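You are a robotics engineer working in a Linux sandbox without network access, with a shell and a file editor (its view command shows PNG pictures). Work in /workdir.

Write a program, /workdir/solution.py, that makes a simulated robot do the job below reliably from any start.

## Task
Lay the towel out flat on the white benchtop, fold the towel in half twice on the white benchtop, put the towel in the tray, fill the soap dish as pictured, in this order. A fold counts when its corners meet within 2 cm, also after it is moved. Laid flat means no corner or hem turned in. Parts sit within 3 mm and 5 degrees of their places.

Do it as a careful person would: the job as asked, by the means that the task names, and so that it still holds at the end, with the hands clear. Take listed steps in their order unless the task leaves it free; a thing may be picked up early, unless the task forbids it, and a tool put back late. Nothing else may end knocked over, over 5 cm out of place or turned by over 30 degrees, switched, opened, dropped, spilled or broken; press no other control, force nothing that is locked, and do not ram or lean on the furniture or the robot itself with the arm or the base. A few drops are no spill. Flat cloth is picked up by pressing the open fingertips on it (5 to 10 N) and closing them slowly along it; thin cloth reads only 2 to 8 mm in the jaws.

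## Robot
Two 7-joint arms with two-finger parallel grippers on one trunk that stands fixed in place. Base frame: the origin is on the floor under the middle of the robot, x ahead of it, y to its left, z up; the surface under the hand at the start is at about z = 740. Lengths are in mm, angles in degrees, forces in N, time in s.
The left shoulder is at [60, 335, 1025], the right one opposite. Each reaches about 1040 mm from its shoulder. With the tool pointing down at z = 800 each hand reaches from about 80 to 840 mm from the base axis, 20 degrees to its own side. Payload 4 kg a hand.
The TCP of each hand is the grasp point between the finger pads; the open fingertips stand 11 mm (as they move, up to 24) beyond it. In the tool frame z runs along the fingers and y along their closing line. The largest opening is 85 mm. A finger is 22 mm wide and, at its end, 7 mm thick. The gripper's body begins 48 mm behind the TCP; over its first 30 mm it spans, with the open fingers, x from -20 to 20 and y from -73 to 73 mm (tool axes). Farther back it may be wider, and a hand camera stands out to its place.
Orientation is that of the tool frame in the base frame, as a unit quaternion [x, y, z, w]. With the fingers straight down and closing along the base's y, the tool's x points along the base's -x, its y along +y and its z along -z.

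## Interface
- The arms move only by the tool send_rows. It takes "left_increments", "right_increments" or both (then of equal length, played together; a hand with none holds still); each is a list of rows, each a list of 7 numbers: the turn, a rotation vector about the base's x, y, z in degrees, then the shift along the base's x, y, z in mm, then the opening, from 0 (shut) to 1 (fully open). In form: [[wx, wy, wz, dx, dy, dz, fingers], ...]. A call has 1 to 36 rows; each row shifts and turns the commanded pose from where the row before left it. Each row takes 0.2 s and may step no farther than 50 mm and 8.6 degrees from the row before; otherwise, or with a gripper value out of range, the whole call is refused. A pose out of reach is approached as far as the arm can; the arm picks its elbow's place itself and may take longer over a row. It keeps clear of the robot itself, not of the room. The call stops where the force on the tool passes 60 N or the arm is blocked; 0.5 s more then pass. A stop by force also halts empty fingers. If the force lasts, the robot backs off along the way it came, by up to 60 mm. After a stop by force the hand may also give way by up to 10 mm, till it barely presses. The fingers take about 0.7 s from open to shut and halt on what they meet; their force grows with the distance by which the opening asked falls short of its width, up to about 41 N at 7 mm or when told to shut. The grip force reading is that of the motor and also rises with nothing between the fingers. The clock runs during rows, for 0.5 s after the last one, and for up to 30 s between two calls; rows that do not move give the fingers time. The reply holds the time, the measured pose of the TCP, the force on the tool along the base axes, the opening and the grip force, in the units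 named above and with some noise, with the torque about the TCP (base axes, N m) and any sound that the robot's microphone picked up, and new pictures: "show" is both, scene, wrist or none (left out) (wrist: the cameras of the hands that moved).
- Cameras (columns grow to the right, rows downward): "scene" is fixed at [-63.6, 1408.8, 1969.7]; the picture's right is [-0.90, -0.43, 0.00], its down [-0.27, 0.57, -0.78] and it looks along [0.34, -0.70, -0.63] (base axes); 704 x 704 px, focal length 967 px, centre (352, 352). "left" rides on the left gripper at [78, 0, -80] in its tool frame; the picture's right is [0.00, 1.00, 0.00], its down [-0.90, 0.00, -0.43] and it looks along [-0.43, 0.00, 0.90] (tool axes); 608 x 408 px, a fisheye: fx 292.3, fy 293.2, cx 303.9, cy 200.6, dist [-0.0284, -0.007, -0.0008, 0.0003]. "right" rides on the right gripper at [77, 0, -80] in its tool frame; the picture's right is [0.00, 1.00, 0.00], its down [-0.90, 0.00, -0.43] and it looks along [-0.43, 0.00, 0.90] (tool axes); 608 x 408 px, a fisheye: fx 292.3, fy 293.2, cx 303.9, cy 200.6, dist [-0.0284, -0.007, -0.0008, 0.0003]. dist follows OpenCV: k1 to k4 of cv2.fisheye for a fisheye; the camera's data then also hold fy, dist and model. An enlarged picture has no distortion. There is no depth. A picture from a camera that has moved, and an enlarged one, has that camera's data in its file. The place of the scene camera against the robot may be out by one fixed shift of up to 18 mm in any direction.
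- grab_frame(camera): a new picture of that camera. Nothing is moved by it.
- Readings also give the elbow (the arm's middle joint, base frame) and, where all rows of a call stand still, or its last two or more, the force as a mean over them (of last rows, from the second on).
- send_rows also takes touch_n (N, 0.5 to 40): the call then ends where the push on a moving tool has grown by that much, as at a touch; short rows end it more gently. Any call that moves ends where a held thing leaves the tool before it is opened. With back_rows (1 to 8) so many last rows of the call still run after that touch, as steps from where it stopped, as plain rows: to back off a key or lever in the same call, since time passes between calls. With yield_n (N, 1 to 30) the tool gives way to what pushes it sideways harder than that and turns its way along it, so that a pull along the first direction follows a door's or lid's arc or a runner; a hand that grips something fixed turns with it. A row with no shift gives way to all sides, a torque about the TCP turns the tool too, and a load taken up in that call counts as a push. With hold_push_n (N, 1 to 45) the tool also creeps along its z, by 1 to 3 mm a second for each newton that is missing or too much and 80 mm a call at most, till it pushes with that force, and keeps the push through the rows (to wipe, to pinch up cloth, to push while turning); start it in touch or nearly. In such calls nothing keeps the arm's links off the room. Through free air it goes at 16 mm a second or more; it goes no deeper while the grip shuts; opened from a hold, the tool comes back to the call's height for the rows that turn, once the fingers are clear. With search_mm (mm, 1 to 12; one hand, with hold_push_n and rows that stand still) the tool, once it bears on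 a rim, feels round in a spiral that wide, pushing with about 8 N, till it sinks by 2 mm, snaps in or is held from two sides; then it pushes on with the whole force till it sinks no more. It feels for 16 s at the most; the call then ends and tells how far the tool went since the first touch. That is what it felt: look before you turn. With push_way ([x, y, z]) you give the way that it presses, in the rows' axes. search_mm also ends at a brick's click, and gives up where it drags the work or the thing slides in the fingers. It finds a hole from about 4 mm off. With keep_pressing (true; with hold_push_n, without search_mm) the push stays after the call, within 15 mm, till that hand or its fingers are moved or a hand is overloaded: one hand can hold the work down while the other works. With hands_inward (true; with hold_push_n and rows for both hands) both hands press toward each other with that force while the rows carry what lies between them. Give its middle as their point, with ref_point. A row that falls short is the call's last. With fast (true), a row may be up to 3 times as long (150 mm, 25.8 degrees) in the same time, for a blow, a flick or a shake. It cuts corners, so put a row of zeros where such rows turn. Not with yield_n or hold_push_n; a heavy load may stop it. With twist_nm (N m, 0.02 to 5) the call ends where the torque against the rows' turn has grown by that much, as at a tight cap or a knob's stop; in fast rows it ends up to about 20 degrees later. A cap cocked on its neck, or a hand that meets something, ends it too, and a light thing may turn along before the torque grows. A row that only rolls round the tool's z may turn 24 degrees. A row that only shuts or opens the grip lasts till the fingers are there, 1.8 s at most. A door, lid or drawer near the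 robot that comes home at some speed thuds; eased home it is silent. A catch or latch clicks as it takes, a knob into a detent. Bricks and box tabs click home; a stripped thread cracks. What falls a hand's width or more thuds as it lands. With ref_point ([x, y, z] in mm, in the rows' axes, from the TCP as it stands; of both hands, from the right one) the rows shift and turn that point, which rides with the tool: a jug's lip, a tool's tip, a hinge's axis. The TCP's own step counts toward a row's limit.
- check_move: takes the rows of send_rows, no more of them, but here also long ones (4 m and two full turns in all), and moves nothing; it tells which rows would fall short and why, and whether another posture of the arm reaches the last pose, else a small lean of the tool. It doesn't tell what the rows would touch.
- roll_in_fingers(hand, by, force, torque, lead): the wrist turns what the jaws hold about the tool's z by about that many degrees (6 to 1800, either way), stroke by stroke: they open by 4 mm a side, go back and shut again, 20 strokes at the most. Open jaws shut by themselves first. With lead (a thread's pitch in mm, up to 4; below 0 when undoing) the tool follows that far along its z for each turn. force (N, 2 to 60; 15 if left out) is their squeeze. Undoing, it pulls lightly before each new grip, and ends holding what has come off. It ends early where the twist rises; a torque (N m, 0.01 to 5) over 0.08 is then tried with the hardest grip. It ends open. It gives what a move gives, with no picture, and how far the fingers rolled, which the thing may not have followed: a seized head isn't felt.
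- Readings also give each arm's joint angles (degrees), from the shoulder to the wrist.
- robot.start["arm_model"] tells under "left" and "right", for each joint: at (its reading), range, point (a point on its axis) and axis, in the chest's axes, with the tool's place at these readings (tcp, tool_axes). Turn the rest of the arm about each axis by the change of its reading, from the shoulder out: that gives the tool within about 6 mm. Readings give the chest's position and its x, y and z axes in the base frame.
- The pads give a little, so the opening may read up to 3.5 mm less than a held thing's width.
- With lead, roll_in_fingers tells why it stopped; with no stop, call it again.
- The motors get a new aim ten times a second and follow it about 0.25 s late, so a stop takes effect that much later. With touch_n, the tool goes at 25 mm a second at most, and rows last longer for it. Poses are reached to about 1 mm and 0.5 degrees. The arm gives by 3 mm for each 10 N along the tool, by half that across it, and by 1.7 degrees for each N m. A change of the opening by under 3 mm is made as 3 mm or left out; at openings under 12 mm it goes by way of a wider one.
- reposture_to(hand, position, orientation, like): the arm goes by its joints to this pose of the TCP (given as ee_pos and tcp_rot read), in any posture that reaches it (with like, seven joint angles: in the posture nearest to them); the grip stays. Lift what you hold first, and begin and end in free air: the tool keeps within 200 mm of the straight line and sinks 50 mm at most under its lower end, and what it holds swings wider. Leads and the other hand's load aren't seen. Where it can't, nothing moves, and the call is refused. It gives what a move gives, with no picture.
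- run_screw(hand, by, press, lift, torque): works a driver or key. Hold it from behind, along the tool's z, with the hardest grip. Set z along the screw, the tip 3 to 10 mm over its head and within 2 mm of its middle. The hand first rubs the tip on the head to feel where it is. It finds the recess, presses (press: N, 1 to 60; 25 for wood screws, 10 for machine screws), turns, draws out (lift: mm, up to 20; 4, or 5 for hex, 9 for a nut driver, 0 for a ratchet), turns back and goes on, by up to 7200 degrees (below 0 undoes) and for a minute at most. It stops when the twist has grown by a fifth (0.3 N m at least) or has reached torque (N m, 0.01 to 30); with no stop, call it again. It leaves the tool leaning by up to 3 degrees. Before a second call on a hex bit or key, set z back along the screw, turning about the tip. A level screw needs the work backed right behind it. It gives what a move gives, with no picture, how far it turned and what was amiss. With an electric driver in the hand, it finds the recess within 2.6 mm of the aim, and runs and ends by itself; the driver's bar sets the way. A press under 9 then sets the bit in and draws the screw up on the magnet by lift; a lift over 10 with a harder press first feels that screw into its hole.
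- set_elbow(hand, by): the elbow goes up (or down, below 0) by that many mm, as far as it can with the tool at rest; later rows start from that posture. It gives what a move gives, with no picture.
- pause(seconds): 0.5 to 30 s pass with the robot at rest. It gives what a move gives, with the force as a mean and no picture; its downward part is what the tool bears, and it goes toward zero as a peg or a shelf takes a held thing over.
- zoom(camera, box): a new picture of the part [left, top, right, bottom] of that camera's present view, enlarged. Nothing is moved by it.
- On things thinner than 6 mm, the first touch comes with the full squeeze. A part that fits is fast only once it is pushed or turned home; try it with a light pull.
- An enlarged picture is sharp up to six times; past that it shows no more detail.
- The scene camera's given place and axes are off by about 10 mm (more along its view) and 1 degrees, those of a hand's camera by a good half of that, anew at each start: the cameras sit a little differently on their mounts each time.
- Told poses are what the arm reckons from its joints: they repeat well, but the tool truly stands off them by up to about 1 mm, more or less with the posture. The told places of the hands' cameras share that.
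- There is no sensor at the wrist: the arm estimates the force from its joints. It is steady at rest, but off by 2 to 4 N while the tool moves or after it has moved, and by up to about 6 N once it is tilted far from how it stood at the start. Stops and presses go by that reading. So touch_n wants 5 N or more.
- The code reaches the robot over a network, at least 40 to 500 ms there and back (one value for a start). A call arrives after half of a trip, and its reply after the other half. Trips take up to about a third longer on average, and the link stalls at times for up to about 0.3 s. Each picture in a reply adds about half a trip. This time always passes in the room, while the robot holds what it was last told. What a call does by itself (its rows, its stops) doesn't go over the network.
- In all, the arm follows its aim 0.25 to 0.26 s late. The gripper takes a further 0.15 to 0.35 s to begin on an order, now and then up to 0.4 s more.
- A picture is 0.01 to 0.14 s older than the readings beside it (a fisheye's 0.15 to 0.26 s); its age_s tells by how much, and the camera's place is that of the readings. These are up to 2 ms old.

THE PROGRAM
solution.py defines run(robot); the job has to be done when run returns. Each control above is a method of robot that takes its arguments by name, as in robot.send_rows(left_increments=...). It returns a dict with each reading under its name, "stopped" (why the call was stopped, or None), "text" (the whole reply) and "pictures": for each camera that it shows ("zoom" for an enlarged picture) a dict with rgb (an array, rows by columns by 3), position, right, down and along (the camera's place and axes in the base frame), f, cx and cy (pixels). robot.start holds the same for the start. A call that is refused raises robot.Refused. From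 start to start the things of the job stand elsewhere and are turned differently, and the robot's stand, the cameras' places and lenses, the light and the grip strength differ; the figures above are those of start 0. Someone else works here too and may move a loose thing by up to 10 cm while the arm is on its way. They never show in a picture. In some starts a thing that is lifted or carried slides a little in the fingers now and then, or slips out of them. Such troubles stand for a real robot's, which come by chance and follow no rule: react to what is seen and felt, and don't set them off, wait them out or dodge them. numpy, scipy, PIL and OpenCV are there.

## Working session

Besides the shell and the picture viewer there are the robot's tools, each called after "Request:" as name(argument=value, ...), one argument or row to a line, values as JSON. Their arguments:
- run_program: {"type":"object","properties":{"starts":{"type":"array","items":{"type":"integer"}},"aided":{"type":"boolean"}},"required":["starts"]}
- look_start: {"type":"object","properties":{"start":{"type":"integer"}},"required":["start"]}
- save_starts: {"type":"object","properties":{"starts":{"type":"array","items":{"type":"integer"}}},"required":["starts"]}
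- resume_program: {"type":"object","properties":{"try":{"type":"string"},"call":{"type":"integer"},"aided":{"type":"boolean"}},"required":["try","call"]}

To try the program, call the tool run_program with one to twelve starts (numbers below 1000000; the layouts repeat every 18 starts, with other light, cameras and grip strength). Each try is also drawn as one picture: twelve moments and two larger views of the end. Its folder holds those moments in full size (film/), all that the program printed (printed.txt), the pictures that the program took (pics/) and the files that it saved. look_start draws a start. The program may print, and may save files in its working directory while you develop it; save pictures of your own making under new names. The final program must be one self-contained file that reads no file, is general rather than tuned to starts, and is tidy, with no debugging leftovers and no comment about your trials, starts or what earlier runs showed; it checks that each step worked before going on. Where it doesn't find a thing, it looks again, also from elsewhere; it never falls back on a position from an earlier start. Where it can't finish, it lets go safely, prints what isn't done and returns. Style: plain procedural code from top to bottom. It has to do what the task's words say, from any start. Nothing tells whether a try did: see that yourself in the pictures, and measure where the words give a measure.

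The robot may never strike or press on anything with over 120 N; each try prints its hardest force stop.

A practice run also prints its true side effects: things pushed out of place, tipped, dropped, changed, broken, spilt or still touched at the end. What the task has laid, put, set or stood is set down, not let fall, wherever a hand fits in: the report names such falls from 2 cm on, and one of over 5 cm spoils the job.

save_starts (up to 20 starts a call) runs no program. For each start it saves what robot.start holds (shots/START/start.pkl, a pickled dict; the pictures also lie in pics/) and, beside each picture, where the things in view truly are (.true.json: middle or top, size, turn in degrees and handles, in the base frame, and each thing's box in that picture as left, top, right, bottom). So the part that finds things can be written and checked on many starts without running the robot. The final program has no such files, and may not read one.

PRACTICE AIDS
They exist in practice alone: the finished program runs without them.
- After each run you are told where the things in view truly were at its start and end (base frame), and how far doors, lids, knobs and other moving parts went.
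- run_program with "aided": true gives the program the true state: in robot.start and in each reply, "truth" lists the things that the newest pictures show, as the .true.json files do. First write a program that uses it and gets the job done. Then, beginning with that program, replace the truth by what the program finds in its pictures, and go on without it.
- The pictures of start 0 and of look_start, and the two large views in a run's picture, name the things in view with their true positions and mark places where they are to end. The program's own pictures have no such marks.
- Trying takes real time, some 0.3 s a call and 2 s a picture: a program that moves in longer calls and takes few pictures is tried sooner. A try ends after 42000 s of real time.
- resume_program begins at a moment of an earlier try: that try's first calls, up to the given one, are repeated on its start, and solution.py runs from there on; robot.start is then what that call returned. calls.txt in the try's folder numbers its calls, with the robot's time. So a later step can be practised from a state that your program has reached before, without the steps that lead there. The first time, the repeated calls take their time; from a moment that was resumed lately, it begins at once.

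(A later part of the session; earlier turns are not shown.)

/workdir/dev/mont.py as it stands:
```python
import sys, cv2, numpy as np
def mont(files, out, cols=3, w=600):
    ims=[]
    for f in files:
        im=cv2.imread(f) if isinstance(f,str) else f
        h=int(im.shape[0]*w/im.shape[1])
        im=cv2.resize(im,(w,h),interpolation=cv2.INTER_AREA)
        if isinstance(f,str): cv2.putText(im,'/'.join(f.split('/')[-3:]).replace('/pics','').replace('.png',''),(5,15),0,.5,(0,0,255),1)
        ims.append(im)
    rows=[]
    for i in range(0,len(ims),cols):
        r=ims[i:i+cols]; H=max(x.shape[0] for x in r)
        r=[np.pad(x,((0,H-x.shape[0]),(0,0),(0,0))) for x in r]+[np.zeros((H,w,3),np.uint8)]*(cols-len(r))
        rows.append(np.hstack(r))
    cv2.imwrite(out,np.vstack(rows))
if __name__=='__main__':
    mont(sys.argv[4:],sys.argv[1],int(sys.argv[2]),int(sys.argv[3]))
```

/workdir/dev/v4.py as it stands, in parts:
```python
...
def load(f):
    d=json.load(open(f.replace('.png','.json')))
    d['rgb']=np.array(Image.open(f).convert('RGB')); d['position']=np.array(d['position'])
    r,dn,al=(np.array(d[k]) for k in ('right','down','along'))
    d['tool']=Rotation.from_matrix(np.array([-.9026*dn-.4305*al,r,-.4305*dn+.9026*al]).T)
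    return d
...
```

View /workdir/view/m2.png

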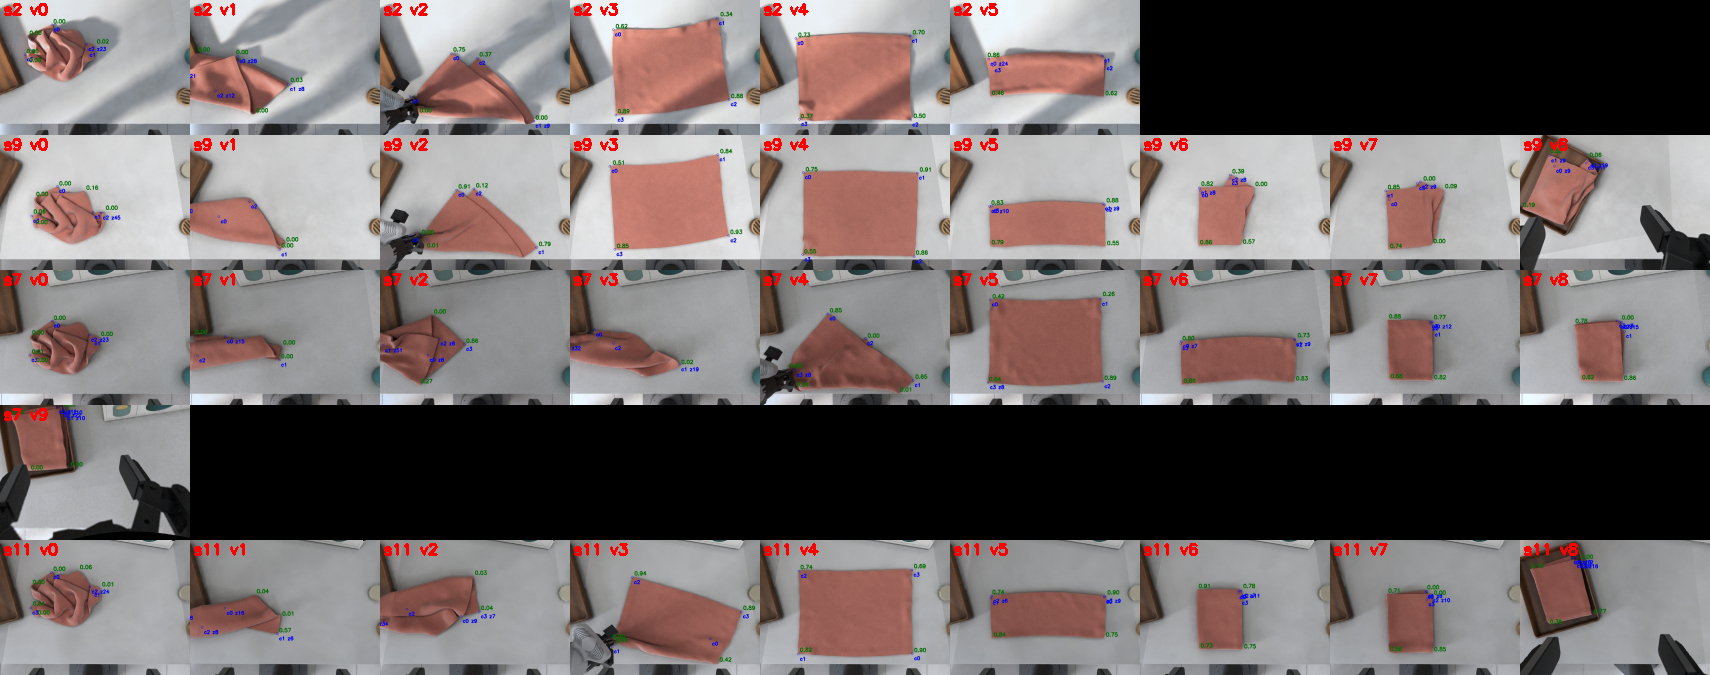

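View /workdir/view/m.png

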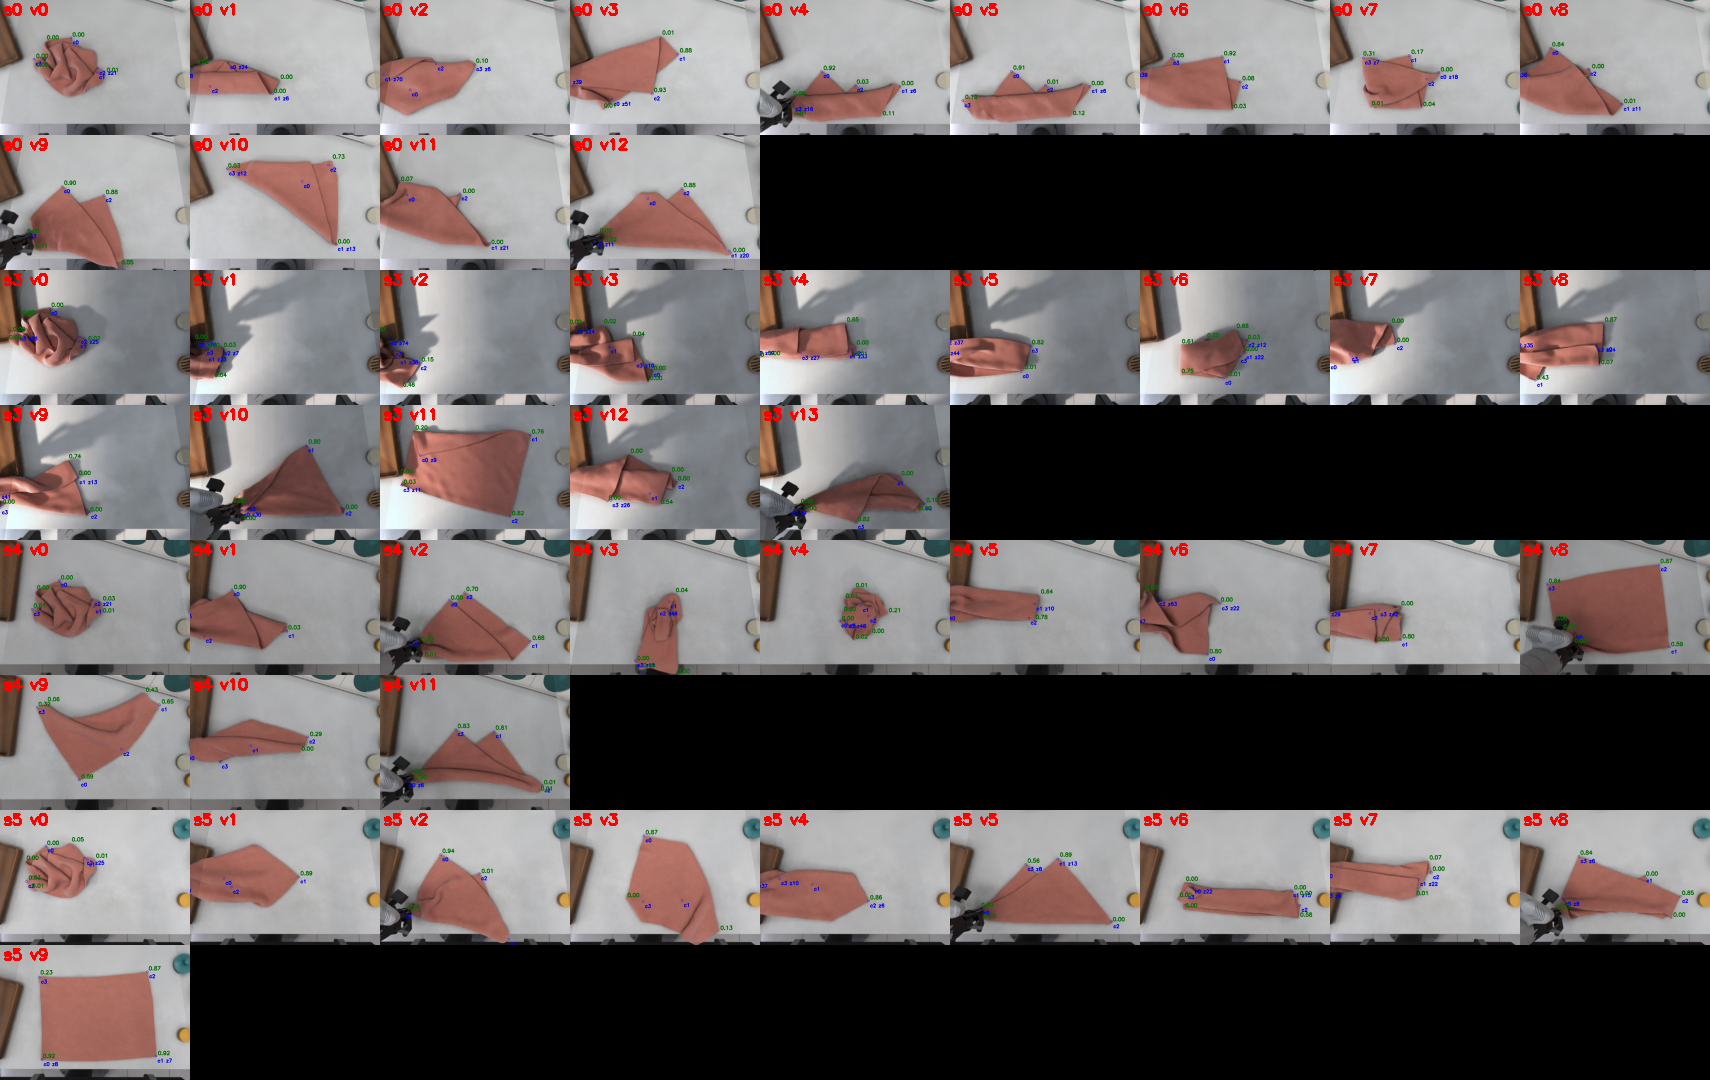

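```bash
cd /workdir; R=runs/013_start; python dev/mont.py view/m.png 5 300 ${R}9/s00.jpg ${R}9/s01.jpg ${R}9/s05.jpg ${R}9/s06.jpg ${R}9/s07.jpg ${R}2/s00.jpg ${R}2/s01.jpg ${R}2/s03.jpg ${R}2/s04.jpg ${R}2/s05.jpg ${R}11/s05.jpg ${R}11/s06.jpg ${R}11/s07.jpg ${R}11/s09.jpg ${R}11/s10.jpg ${R}0/v08.jpg ${R}0/v09.jpg ${R}5/v01.jpg ${R}5/v02.jpg ${R}4/v08.jpg; grep -E "SNAP|pinch" ${R}11/log.txt | sed -n '/SNAP 4/,$p' | cut -c1-250 | sed -E 's/pinch \(\{.*None/pinch/'; grep -E "VIEW [89] " -B4 ${R}0/log.txt | cut -c1-200
```

```text
 322.2 #119 SNAP 4 lay_crease ((557,-240,743),(553,154,743),(560,152,746),(560,-241,749)) 0.50
 352.5 #127 pinch L(441,-41.1,9.2) w7.6 F(1,1,7) R(558,-40.5,7.0) w8.4 F(-2,0,7)
 352.5 #128 SNAP 5 pinch ((566,-225,743),(560,143,743),(567,141,746),(569,-226,749)) 0.47
 356.3 #130 SNAP 6 carry_crease ((562,-51.0,779),(561,-28.0,780),(568,-23.0,787),(569,-56.0,787)) 0.07
 360.6 #132 SNAP 7 carry_crease ((488,-106,779),(499,-103,779),(512,-112,788),(485,-114,789)) 0.08
 362.9 #134 SNAP 8 carry_crease ((589,-42.0,789),(610,-42.0,789),(623,-50.0,797),(586,-51.0,799)) 0.08
 367.9 #136 SNAP 9 carry_crease ((573,-45.0,743),(578,-48.0,747),(577,-54.0,751),(553,-52.0,743)) 0.25
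 374.0 #140 SNAP 10 lay_crease ((573,-45.0,743),(578,-49.0,747),(577,-54.0,751),(553,-52.0,743)) 0.26
 398.8 #148 pinch L(396,77.7,12.3) w9.2 F(2,0,6) R(399,-42.4,11.1) w10.8 F(1,0,6)
 398.8 #149 SNAP 11 pinch ((564,-46.0,743),(569,-50.0,747),(562,-56.0,756),(545,-53.0,743)) 0.24
 403.0 #151 SNAP 12 carry_crease ((504,-34.0,807),(513,-36.0,813),(525,-48.0,830),(501,-39.0,812)) 0.07
 405.1 #153 SNAP 13 carry_crease ((488,-38.0,809),(497,-39.0,815),(506,-51.0,832),(485,-42.0,814)) 0.07
 407.2 #155 SNAP 14 carry_crease ((587,-36.0,799),(597,-37.0,805),(609,-50.0,822),(586,-41.0,804)) 0.07
 412.2 #157 SNAP 15 carry_crease ((574,-37.0,743),(578,-38.0,748),(563,-54.0,750),(548,-40.0,743)) 0.25
 418.4 #161 SNAP 16 lay_crease ((574,-37.0,743),(577,-38.0,748),(562,-54.0,750),(548,-40.0,743)) 0.27
 441.4 #169 pinch L(393,77.5,10.1) w8.0 F(-1,1,6) R(393,-43.6,9.6) w10.0 F(-2,3,6)
 441.4 #170 SNAP 17 pinch ((571,-35.0,743),(574,-36.0,748),(557,-53.0,752),(546,-39.0,743)) 0.25
 445.6 #172 SNAP 18 carry_crease ((509,-39.0,805),(525,-32.0,809),(528,-50.0,831),(504,-39.0,809)) 0.07
 449.1 #174 SNAP 19 carry_crease ((610,292,806),(622,304,812),(637,283,840),(604,290,807)) 0.07
 451.4 #176 SNAP 20 carry_crease ((726,324,799),(735,335,810),(739,311,837),(721,322,800)) 0.09
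 456.2 #178 SNAP 21 carry_crease ((694,314,752),(695,321,758),(681,297,755),(682,310,749)) 0.26
 462.9 #182 SNAP 22 lay_crease ((694,311,752),(694,318,758),(680,294,756),(682,307,749)) 0.28
 373.1 #121 pinch ({left:((582,148),170,44.0,(-3.2,-18.7))},65) -> None L(580,130,9.0) w6.0 F(0,0,6) R(329,-581,341) w85.2 F(0,0,-2)
 377.4 #122 carry  -> False L(542,-58.4,500) w4.4 F(0,1,0) R(329,-581,341) w85.2 F(0,0,0)
 380.5 #123 carry  -> False L(543,-241,509) w4.4 F(0,1,0) R(329,-581,341) w85.2 F(0,1,0)
 387.0 #124 carry  -> False L(544,328,41.7) w4.4 F(0,0,0) R(329,-581,341) w85.2 F(0,0,0)
 391.1 #126 VIEW 8 size (201,472) gap 140 true ((636,176,743),(441,-72.0,751),(563,44.0,743),(559,325,778)) 0.43 (((637,177),0.84))
--
 412.9 #132 carry  -> False L(739,177,274) w4.8 F(1,-4,2) R(739,-290,275) w4.0 F(1,2,0)
 417.2 #133 carry  -> False L(451,178,9.0) w4.8 F(1,-3,3) R(450,-292,8.1) w4.0 F(0,3,0)
 417.2 #133 lay_by_two (240,(-1.00,0.00),470,380) -> 469 L(451,178,9.0) w4.8 F(1,-3,3) R(450,-292,8.1) w4.0 F(0,3,0)
 417.2 #133 > release ((right))
 424.5 #137 VIEW 9 size (237,350) gap 95.5 true ((624,66.0,743),(334,-149,701),(593,-79.0,745),(468,183,743)) 0.52 (((593,-78.9),0.88),((624,65.7),0.90),((403,165),0.11))
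```

View /workdir/view/m.png

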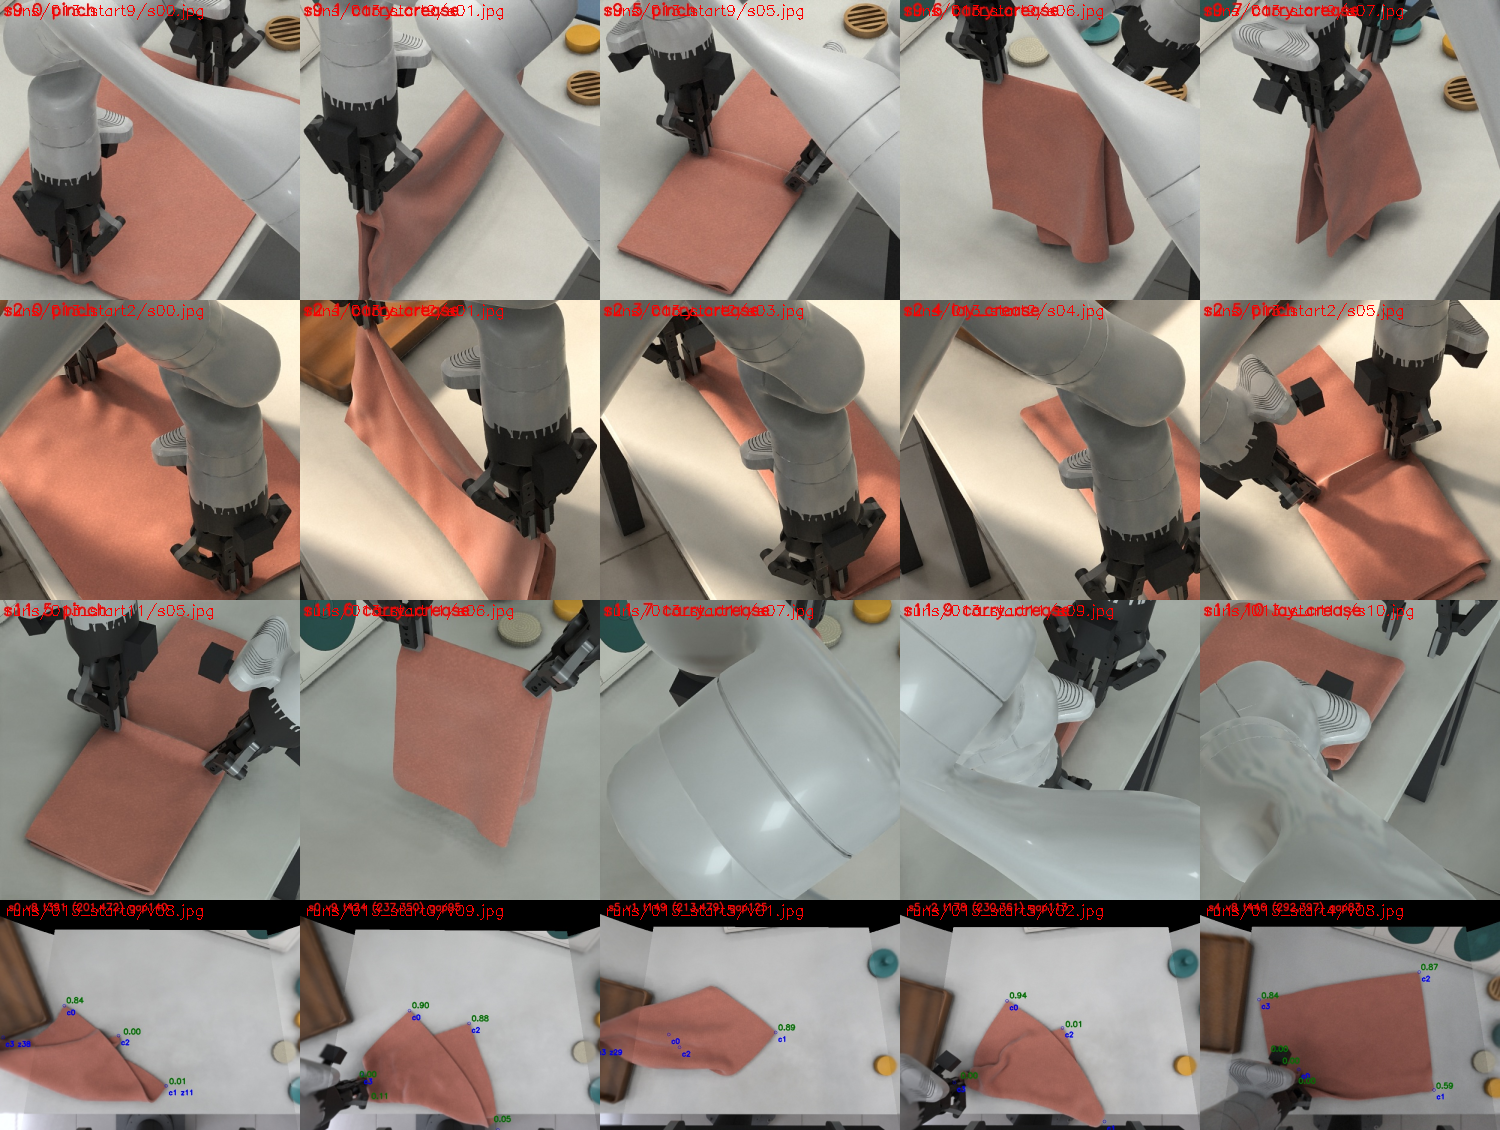

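```bash
cd /workdir; sed -n '116,124p' runs/013_start11/calls.txt | cut -c1-150; grep -E "ready|room|fit_mount|VIEW 5" runs/013_start11/log.txt | cut -c1-300; ls runs/013_start2/pics | grep zoom | sed -n '20,32p' | tr '\n' ' '; python - <<'E'
import cv2,pickle,numpy as np
d=pickle.load(open('runs/013_start2/v04.pkl','rb')); v=np.nan_to_num(d['view'].astype(np.float32))[...,2]
h=cv2.GaussianBlur(v,(0,0),1.2)-cv2.GaussianBlur(v,(0,0),10)
a=np.clip(128+h*1800,0,255).astype(np.uint8)[::-1,::-1][150:540,290:760]
b=cv2.imread('runs/013_start2/s00.jpg'); c=cv2.imread('runs/013_start9/s01.jpg')
cv2.imwrite('view/m.png',np.hstack([cv2.cvtColor(cv2.resize(a,(602,500)),cv2.COLOR_GRAY2BGR),b,c]))
E
```

```text
116 276.5 s send_rows
117 281.5 s send_rows
118 283.6 s send_rows
119 285.2 s send_rows
120 289.5 s send_rows
121 292.6 s send_rows
122 292.9 s grab_frame
123 293.5 s zoom
124 298.4 s send_rows
  45.4 #15 fit_mount  -> ((-2.38,2.43,4.9,0.19,0.05,0.44),0.18) 
  45.4 #15 fit_mount  -> ((-2.45,2.44,4.9,0.19,0.06,0.45),0.19) 
  54.0 #18 ready 326 -464 213 {soap:(505,-306) grid:(446,-381) loofah:(645,-266) dish:(646,-150) lid:(531,-204)}
 142.4 #56 room {soap:(531,-420) grid:(447,-378) loofah:(570,-351) dish:(633,-422) lid:(371,-421)}
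 330.3 #122 VIEW 5 size (160,400) gap 13.9 true ((557,-240,743),(553,154,743),(560,152,746),(560,-241,749)) 0.50 (((413,-239),0.75),((560,-244),0.90),((562,156),0.74),((414,151),0.84))
063_zoom.png 076_zoom.json 076_zoom.png 089_zoom.json 089_zoom.png 093_zoom.json 093_zoom.png 106_zoom.json 106_zoom.png 121_zoom.json 121_zoom.png 140_zoom.json 140_zoom.png 
```

View /workdir/view/m.png

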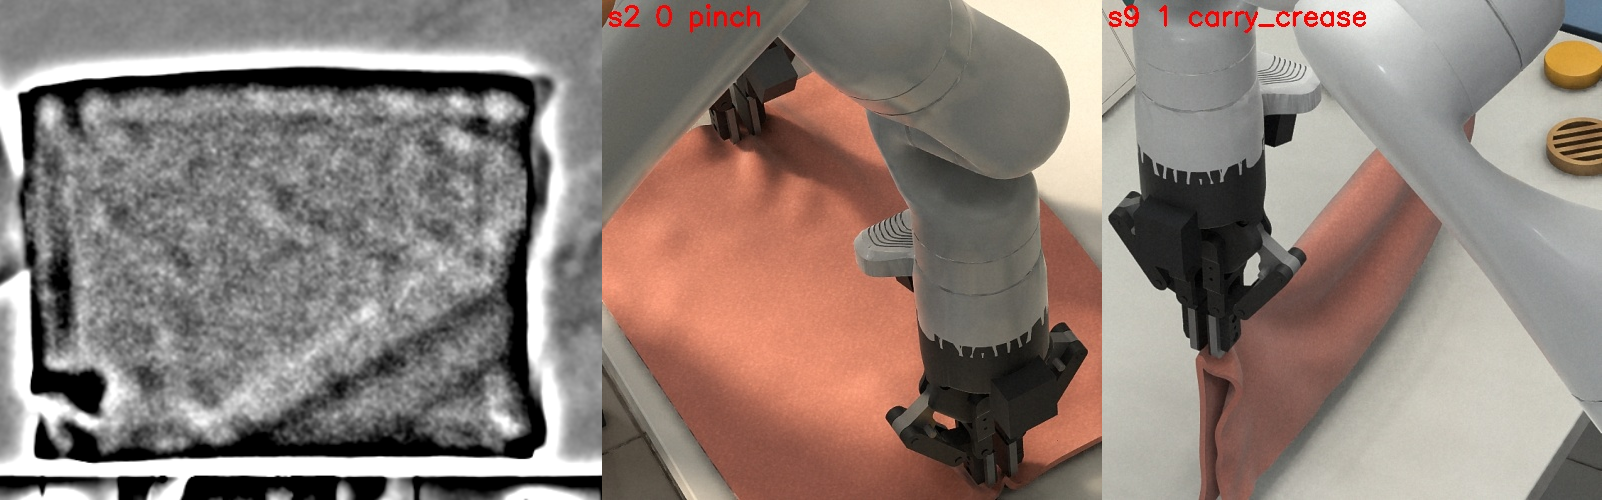

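```bash
cd /workdir && wc -l src/*.py dev/*.py && cat src/a_vision.py
```

```text
   278 src/a_vision.py
   248 src/b_motion.py
   219 src/c_parts.py
   374 src/d_towel.py
    19 src/e_run.py
   208 dev/base.py
    20 dev/corn.py
    85 dev/dbg.py
    18 dev/e1.py
    18 dev/e2.py
    36 dev/e3.py
    32 dev/e4.py
    37 dev/e5.py
    17 dev/geo.py
    48 dev/mock.py
    19 dev/mock2.py
    17 dev/mont.py
    12 dev/sheet.py
    10 dev/t1.py
    11 dev/t2.py
    14 dev/v1.py
    34 dev/v2.py
    17 dev/v3.py
    32 dev/v4.py
    18 dev/v5.py
    12 dev/v6.py
    27 dev/v7.py
    29 dev/x1.py
    24 dev/x2.py
  1933 total
"""Lay the towel flat, fold it twice, put it in the tray, then fill the soap dish.

Lengths are in mm and angles in degrees, in the base frame. A "tip" is the lowest point of
the shut fingers. All looking is done with the right hand's camera.
"""
import cv2
import numpy as np
from scipy.optimize import least_squares
from scipy.spatial.transform import Rotation

BENCH = 740.0
SHORT, LONG, DIAGONAL = 300.0, 400.0, 500.0
HANDS = ('left', 'right')
SIDE = {'left': 1, 'right': -1}
SHOULDER = {'left': np.array([60.0, 335, 1025]), 'right': np.array([60.0, -335, 1025])}
# Of each part: radius and height of the rim that it shows from above, its tint against the bench,
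# the width that is gripped, how far the jaws squeeze it and how high their tips stand on it,
# how far it enters the dish's mouth before it is let go, and how high its foot sits in the dish.
PARTS = {
    'soap': dict(radius=24.0, height=16, rim=15.0, tint=(0.36, 1.05), grip=48, squeeze=4, hold=7.0, enters=7.0, seat=27),
    'grid': dict(radius=29.0, height=12, rim=12.0, tint=(0.27, 0.42), grip=58, squeeze=4, hold=5.5, enters=5.5, seat=5),
    'loofah': dict(radius=27.2, height=10, rim=8.0, tint=(0.0, 0.16), grip=55, squeeze=5, hold=4.0, enters=4.0, seat=17),
    'dish': dict(radius=35.0, height=50, rim=50.0, tint=(-0.55, -0.05), grip=70, squeeze=5, hold=25.0),
    'lid': dict(radius=35.0, height=29, rim=8.0, tint=(-0.55, -0.05), grip=20, squeeze=6, hold=16.0, enters=5.0, seat=45),
}

# What the program knows: the robot, its last reply, the openings asked, the camera's correction.
S = {}


class Mishap(Exception):
    """A move or a grip went wrong; the step may be tried again."""


class GiveUp(Exception):
    """A step cannot be finished."""


# ---------------------------------------------------------------- geometry

def vec(*values):
    return np.array(values, float)


def length(v):
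    return float(np.linalg.norm(v))


def unit(v):
    return np.asarray(v, float) / max(length(v), 1e-9)


def heading(v):
    return float(np.degrees(np.arctan2(v[1], v[0])))


def along(angle):
    return vec(np.cos(np.radians(angle)), np.sin(np.radians(angle)))


def across(v):
    return vec(-v[1], v[0])


def wrap(angle, period=360):
    return (angle + period / 2) % period - period / 2


# ---------------------------------------------------------------- pictures

def project(picture, points, mount=None):
    """Pixels of base-frame points; mount is the camera's shift and turn in the tool frame."""
    mount = S['mount'] if mount is None else mount
    tool = picture['tool']
    axes = np.array([picture['right'], picture['down'], picture['along']], float)
    axes = Rotation.from_rotvec(tool.apply(mount[3:]), degrees=True).apply(axes)
    rays = (np.asarray(points, float) - picture['position'] - tool.apply(mount[:3])) @ axes.T
    x, y, z = np.moveaxis(rays, -1, 0)
    if 'dist' in picture:
        radius = np.hypot(x, y) + 1e-9
        theta = np.arctan2(radius, z)
        scale = theta * (1 + sum(k * theta ** (2 * i + 2) for i, k in enumerate(picture['dist']))) / radius
    else:
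        scale = 1 / np.maximum(z, 1e-3)
    return np.stack([picture['cx'] + picture['f'] * scale * x,
                     picture['cy'] + picture.get('fy', picture['f']) * scale * y], -1)


def sample(picture, points):
    """Redness, yellowness (both against the bench) and brightness at a grid of points; nan if unseen."""
    pixels = project(picture, points).astype(np.float32)
    rgb = cv2.remap(picture['rgb'].astype(np.float32), pixels[..., 0], pixels[..., 1], cv2.INTER_LINEAR,
                    borderValue=(np.nan,) * 3)
    red, green, blue = np.moveaxis(np.log(rgb + 10), -1, 0)
    return np.stack([red - green - S['white'][0], green - blue - S['white'][1], green], -1).astype(np.float32)


def plan_view(picture, low, high, height, step):
    """The picture seen from above on a level plane: rows run along x, columns along y."""
    x, y = np.meshgrid(np.arange(low[0], high[0], step), np.arange(low[1], high[1], step), indexing='ij')
    return sample(picture, np.stack([x, y, np.full_like(x, BENCH + height, float)], -1))


def slopes(view, blur):
    smooth = cv2.GaussianBlur(view, (0, 0), blur) * np.float32([1.5, 1.5, 1])
    return [np.nan_to_num(np.gradient(smooth, axis=k)) for k in (0, 1)]


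def biggest_outline(mask, low, step):
    """Outline of the mask's biggest patch as base-frame points, or None."""
    mask = cv2.morphologyEx(mask.astype(np.uint8), cv2.MORPH_OPEN, np.ones((3, 3), np.uint8))
    outlines = cv2.findContours(mask, cv2.RETR_EXTERNAL, cv2.CHAIN_APPROX_NONE)[0]
    if not outlines:
        return None
    return (max(outlines, key=cv2.contourArea)[:, 0, ::-1] * step + np.asarray(low)).astype(np.float32)


def cloth_mask(view):
    return (view[..., 0] > 0.21) & (view[..., 1] < 0.36 * view[..., 0] + 0.02) & (view[..., 1] > -0.08)


def wood_mask(view):
    return (view[..., 0] > 0.12) & (view[..., 1] > 0.36 * view[..., 0] + 0.02)


def ring_fit(view, radius, step):
    """For each place, the share of a circle round it that runs along an edge."""
    gx, gy = slopes(view, 1.0)
    power = (gx ** 2 + gy ** 2).sum(-1)
    power = 0.6 * power + 0.4 * cv2.dilate(power, np.ones((7, 7), np.uint8)) + 0.008 ** 2
    reach = int(radius / step) + 4
    x, y = np.mgrid[-reach:reach + 1, -reach:reach + 1]
    ring = np.exp(-0.5 * (np.hypot(x, y) - radius / step) ** 2)
    ring /= ring.sum()
    angle = 2 * np.arctan2(y, x)
    return (cv2.filter2D((gx ** 2 - gy ** 2).sum(-1) / power, -1, ring * np.cos(angle))
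            + cv2.filter2D(2 * (gx * gy).sum(-1) / power, -1, ring * np.sin(angle)))


def disc_mean(image, radius, hole):
    reach = int(radius)
    x, y = np.mgrid[-reach:reach + 1, -reach:reach + 1]
    disc = ((hole <= np.hypot(x, y)) & (np.hypot(x, y) <= radius)).astype(np.float32)
    return cv2.filter2D(np.nan_to_num(image), -1, disc / disc.sum())


def spot_part(picture, name, low, high, step, lift=0.0, taken=()):
    """The likeliest place of a part within a box, and how well it fits there (up to about 1)."""
    part = PARTS[name]
    low, high = np.asarray(low) - 45, np.asarray(high) + 45
    view = plan_view(picture, low, high, part['rim'] + lift, step)
    fit = ring_fit(view, part['radius'], step)
    if name == 'dish':
        fit = 0.55 * (fit + ring_fit(view, part['radius'] - 4.5, step))
    if name == 'lid':
        fit = 0.75 * fit + 0.35 * ring_fit(plan_view(picture, low, high, 28 + lift, step), 10, step)
    tint = disc_mean(view[..., :2], (part['radius'] - 1) / step, 30 / step if name == 'dish' else 0)
    own = vec(*part['tint'])
    share = tint @ own / (own @ own)
    off = np.abs(tint @ across(unit(own)))
    weakest = 0.15 if name in ('dish', 'lid') else 0.45
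    fit = fit * np.clip(share / weakest, 0, 1) * np.clip(3.2 - share, 0, 1)
    fit = fit * np.clip(2 - off / (0.05 + 0.22 * length(own)), 0, 1)
    for place in taken:
        cv2.circle(fit, tuple(int(i) for i in ((place - low) / step)[::-1]), int(40 / step), 0, -1)
    margin = int(45 / step)
    fit = fit[margin:-margin, margin:-margin]
    best = np.unravel_index(fit.argmax(), fit.shape)
    return low + (np.array(best) + margin) * step, float(fit[best])


def fit_rim(picture, name, centre, lift=0.0):
    """The middle of a part to a fraction of a mm, from its outline along 90 spokes."""
    part = PARTS[name]
    spokes = np.array([along(a) for a in range(0, 360, 4)])
    soft = name == 'loofah'
    terms = np.c_[spokes, np.ones(90), soft * np.array([along(2 * a) for a in range(0, 360, 4)])]
    for width in (4.0, 3.0) if soft else (3.0, 1.5):
        radii = part['radius'] + np.arange(-width, width + 0.01, 0.1)
        wall_seen = spokes @ (picture['position'][:2] - centre) > part['radius']
        heights = BENCH + lift + np.where(wall_seen & (name != 'dish'), 1, part['rim'])
        points = np.zeros((len(spokes), len(radii), 3))
        points[..., :2] = centre + spokes[:, None] * radii[:, None]
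        points[..., 2] = heights[:, None]
        view = cv2.GaussianBlur(sample(picture, points), (0, 0), 2.5, sigmaY=0.7)
        weights = (0, 1, 0) if name == 'soap' else (1.5, 1.5, 1)
        edges = np.nan_to_num(np.linalg.norm(np.gradient(view, axis=1) * weights, axis=-1))
        found = radii[edges.argmax(1)] - part['radius']
        fit = least_squares(lambda p: terms @ p - found, np.zeros(5), loss='cauchy', f_scale=0.25 + 0.25 * soft)
        centre = centre + fit.x[:2]
    return centre, float(np.mean(np.abs(fit.fun) < 0.6 + 0.4 * soft))


def first_line(view, start, least):
    """Going down from row start, the first row along which a straight edge crosses most of the view."""
    slope = cv2.blur(slopes(view, 0.8)[0], (31, 1))
    crest = np.linalg.norm(slope - cv2.blur(slope, (1, 15)), axis=-1)
    share = np.clip(crest / 0.012, 0, 1).mean(1)
    hits = [row for row in range(min(start, len(share) - 1), 6, -1) if share[row] > least]
    if not hits:
        return None
    return hits[0] - 6 + int(np.linalg.norm(slope, axis=-1).mean(1)[hits[0] - 6:hits[0] + 1].argmax())


def find_tray(picture, low, high):
    """Middle of the tray and heading of its long side, or None."""
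    view = cv2.blur(plan_view(picture, low, high, 24, 2.0), (3, 3))
    wood = cv2.morphologyEx(wood_mask(view).astype(np.uint8), cv2.MORPH_OPEN, np.ones((5, 5), np.uint8))
    outline = biggest_outline(cv2.morphologyEx(wood, cv2.MORPH_CLOSE, np.ones((9, 9), np.uint8)), low, 2.0)
    if outline is None:
        return None
    centre, size, angle = cv2.minAreaRect(outline)
    if not (205 < min(size) < 255 and 255 < max(size) < 305):
        return None
    return vec(*centre), wrap(angle + (90 if size[1] > size[0] else 0), 180)


def fit_mount(sights, guess):
    """The camera's shift and turn on the hand that make all sights of the soap agree."""
    def misses(p):
        soap = vec(p[6], p[7], BENCH + 8)
        errors = [(project(picture, soap, p[:6]) - pixel) * length(soap - picture['position']) / picture['f'] / 0.3
                  for picture, pixel in sights]
        return np.r_[np.ravel(errors), p[:3] / 5, p[3:6] / 0.5]
    fit = least_squares(misses, np.r_[np.zeros(6), guess])
    return fit.x[:6], 0.3 * float(np.abs(fit.fun[:-6]).max())


def fit_leg(points):
    """A straight line through points that run away from a corner: its middle, way and worst miss."""
    middle = points.mean(0)
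    way = np.linalg.svd(points - middle)[2][0]
    way = way * np.sign(way @ (points[-1] - points[0]))
    return middle, way, float(np.abs((points - middle) @ across(way)).max())


def find_corners(outline, creases, low):
    """Tips of the outline. 'sure' tells how much each looks like a bare corner of the towel."""
    steps = np.r_[0, np.cumsum(np.linalg.norm(np.diff(outline, axis=0), axis=1))]
    line = np.stack([np.interp(np.arange(steps[-1]), steps, outline[:, k]) for k in (0, 1)], -1)
    line = sum(np.roll(line, k, 0) for k in range(-2, 3)) / 5
    back, ahead = np.roll(line, 18, 0) - line, np.roll(line, -18, 0) - line
    angles = np.abs(wrap(np.degrees(np.arctan2(*back.T[::-1]) - np.arctan2(*ahead.T[::-1]))))
    corners = []
    for i in np.flatnonzero(angles < 130):
        if angles[i] > angles.take(range(i - 20, i + 21), mode='wrap').min():
            continue
        if cv2.pointPolygonTest(outline, tuple(map(float, line[i] + (back[i] + ahead[i]) / 2)), False) < 0:
            continue
        legs = [fit_leg(line.take(i + sign * np.arange(7, 42), 0, mode='wrap')) for sign in (1, -1)]
        (p, u, miss_u), (q, v, miss_v) = legs
        angle = np.degrees(np.arccos(np.clip(u @ v, -1, 1)))
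        point = p + u * ((q - p) @ across(v)) / (u @ across(v)) if 50 < angle < 130 else line[i]
        wedge = np.array([line[i] + a * u + b * v for a in range(7, 48, 2) for b in range(7, 48, 2) if min(a, b) < 36])
        cells = np.clip((wedge - low).astype(int), 0, np.array(creases.shape) - 1)
        flaws = vec((angle - 90) / 16, max(miss_u, miss_v) / 3.5, length(point - line[i]) / 8,
                    np.percentile(creases[cells[:, 0], cells[:, 1]], 97) / 0.07)
        corners.append(dict(point=point if length(point - line[i]) < 6 else line[i], legs=(u, v),
                            inward=unit(u + v), sure=float(np.exp(-flaws @ flaws)),
                            square=abs(angle - 90) < 24 and length(point - line[i]) < 7))
    return corners


def edge_share(towel, a, b):
    """How much of the way from a to b runs along a visible edge: a hem that nothing lies over."""
    way = unit(b - a)
    points = a + np.linspace(40, 290, 64)[:, None, None] * way + np.arange(-14, 15)[:, None] * across(way)
    cells = np.clip((points - towel['low']).astype(int), 0, np.array(towel['edges'].shape) - 1)
    return float(np.clip(towel['edges'][cells[..., 0], cells[..., 1]].max(1) / 0.04, 0, 1).mean())


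def fit_rectangle(outline):
    """The outline's bounding rectangle: middle, way of its long side, size, and its widest gap to the cloth."""
    box = cv2.boxPoints(cv2.minAreaRect(outline)).astype(float)
    sides = sorted((box[1] - box[0], box[2] - box[1]), key=length)
    rim = [box[k] + (box[k - 1] - box[k]) * t for k in range(4) for t in np.arange(0, 1, 0.05)]
    gap = max(-cv2.pointPolygonTest(outline, tuple(map(float, p)), True) for p in rim)
    return dict(middle=box.mean(0), way=unit(sides[1]), size=vec(length(sides[0]), length(sides[1])), gap=gap)
```

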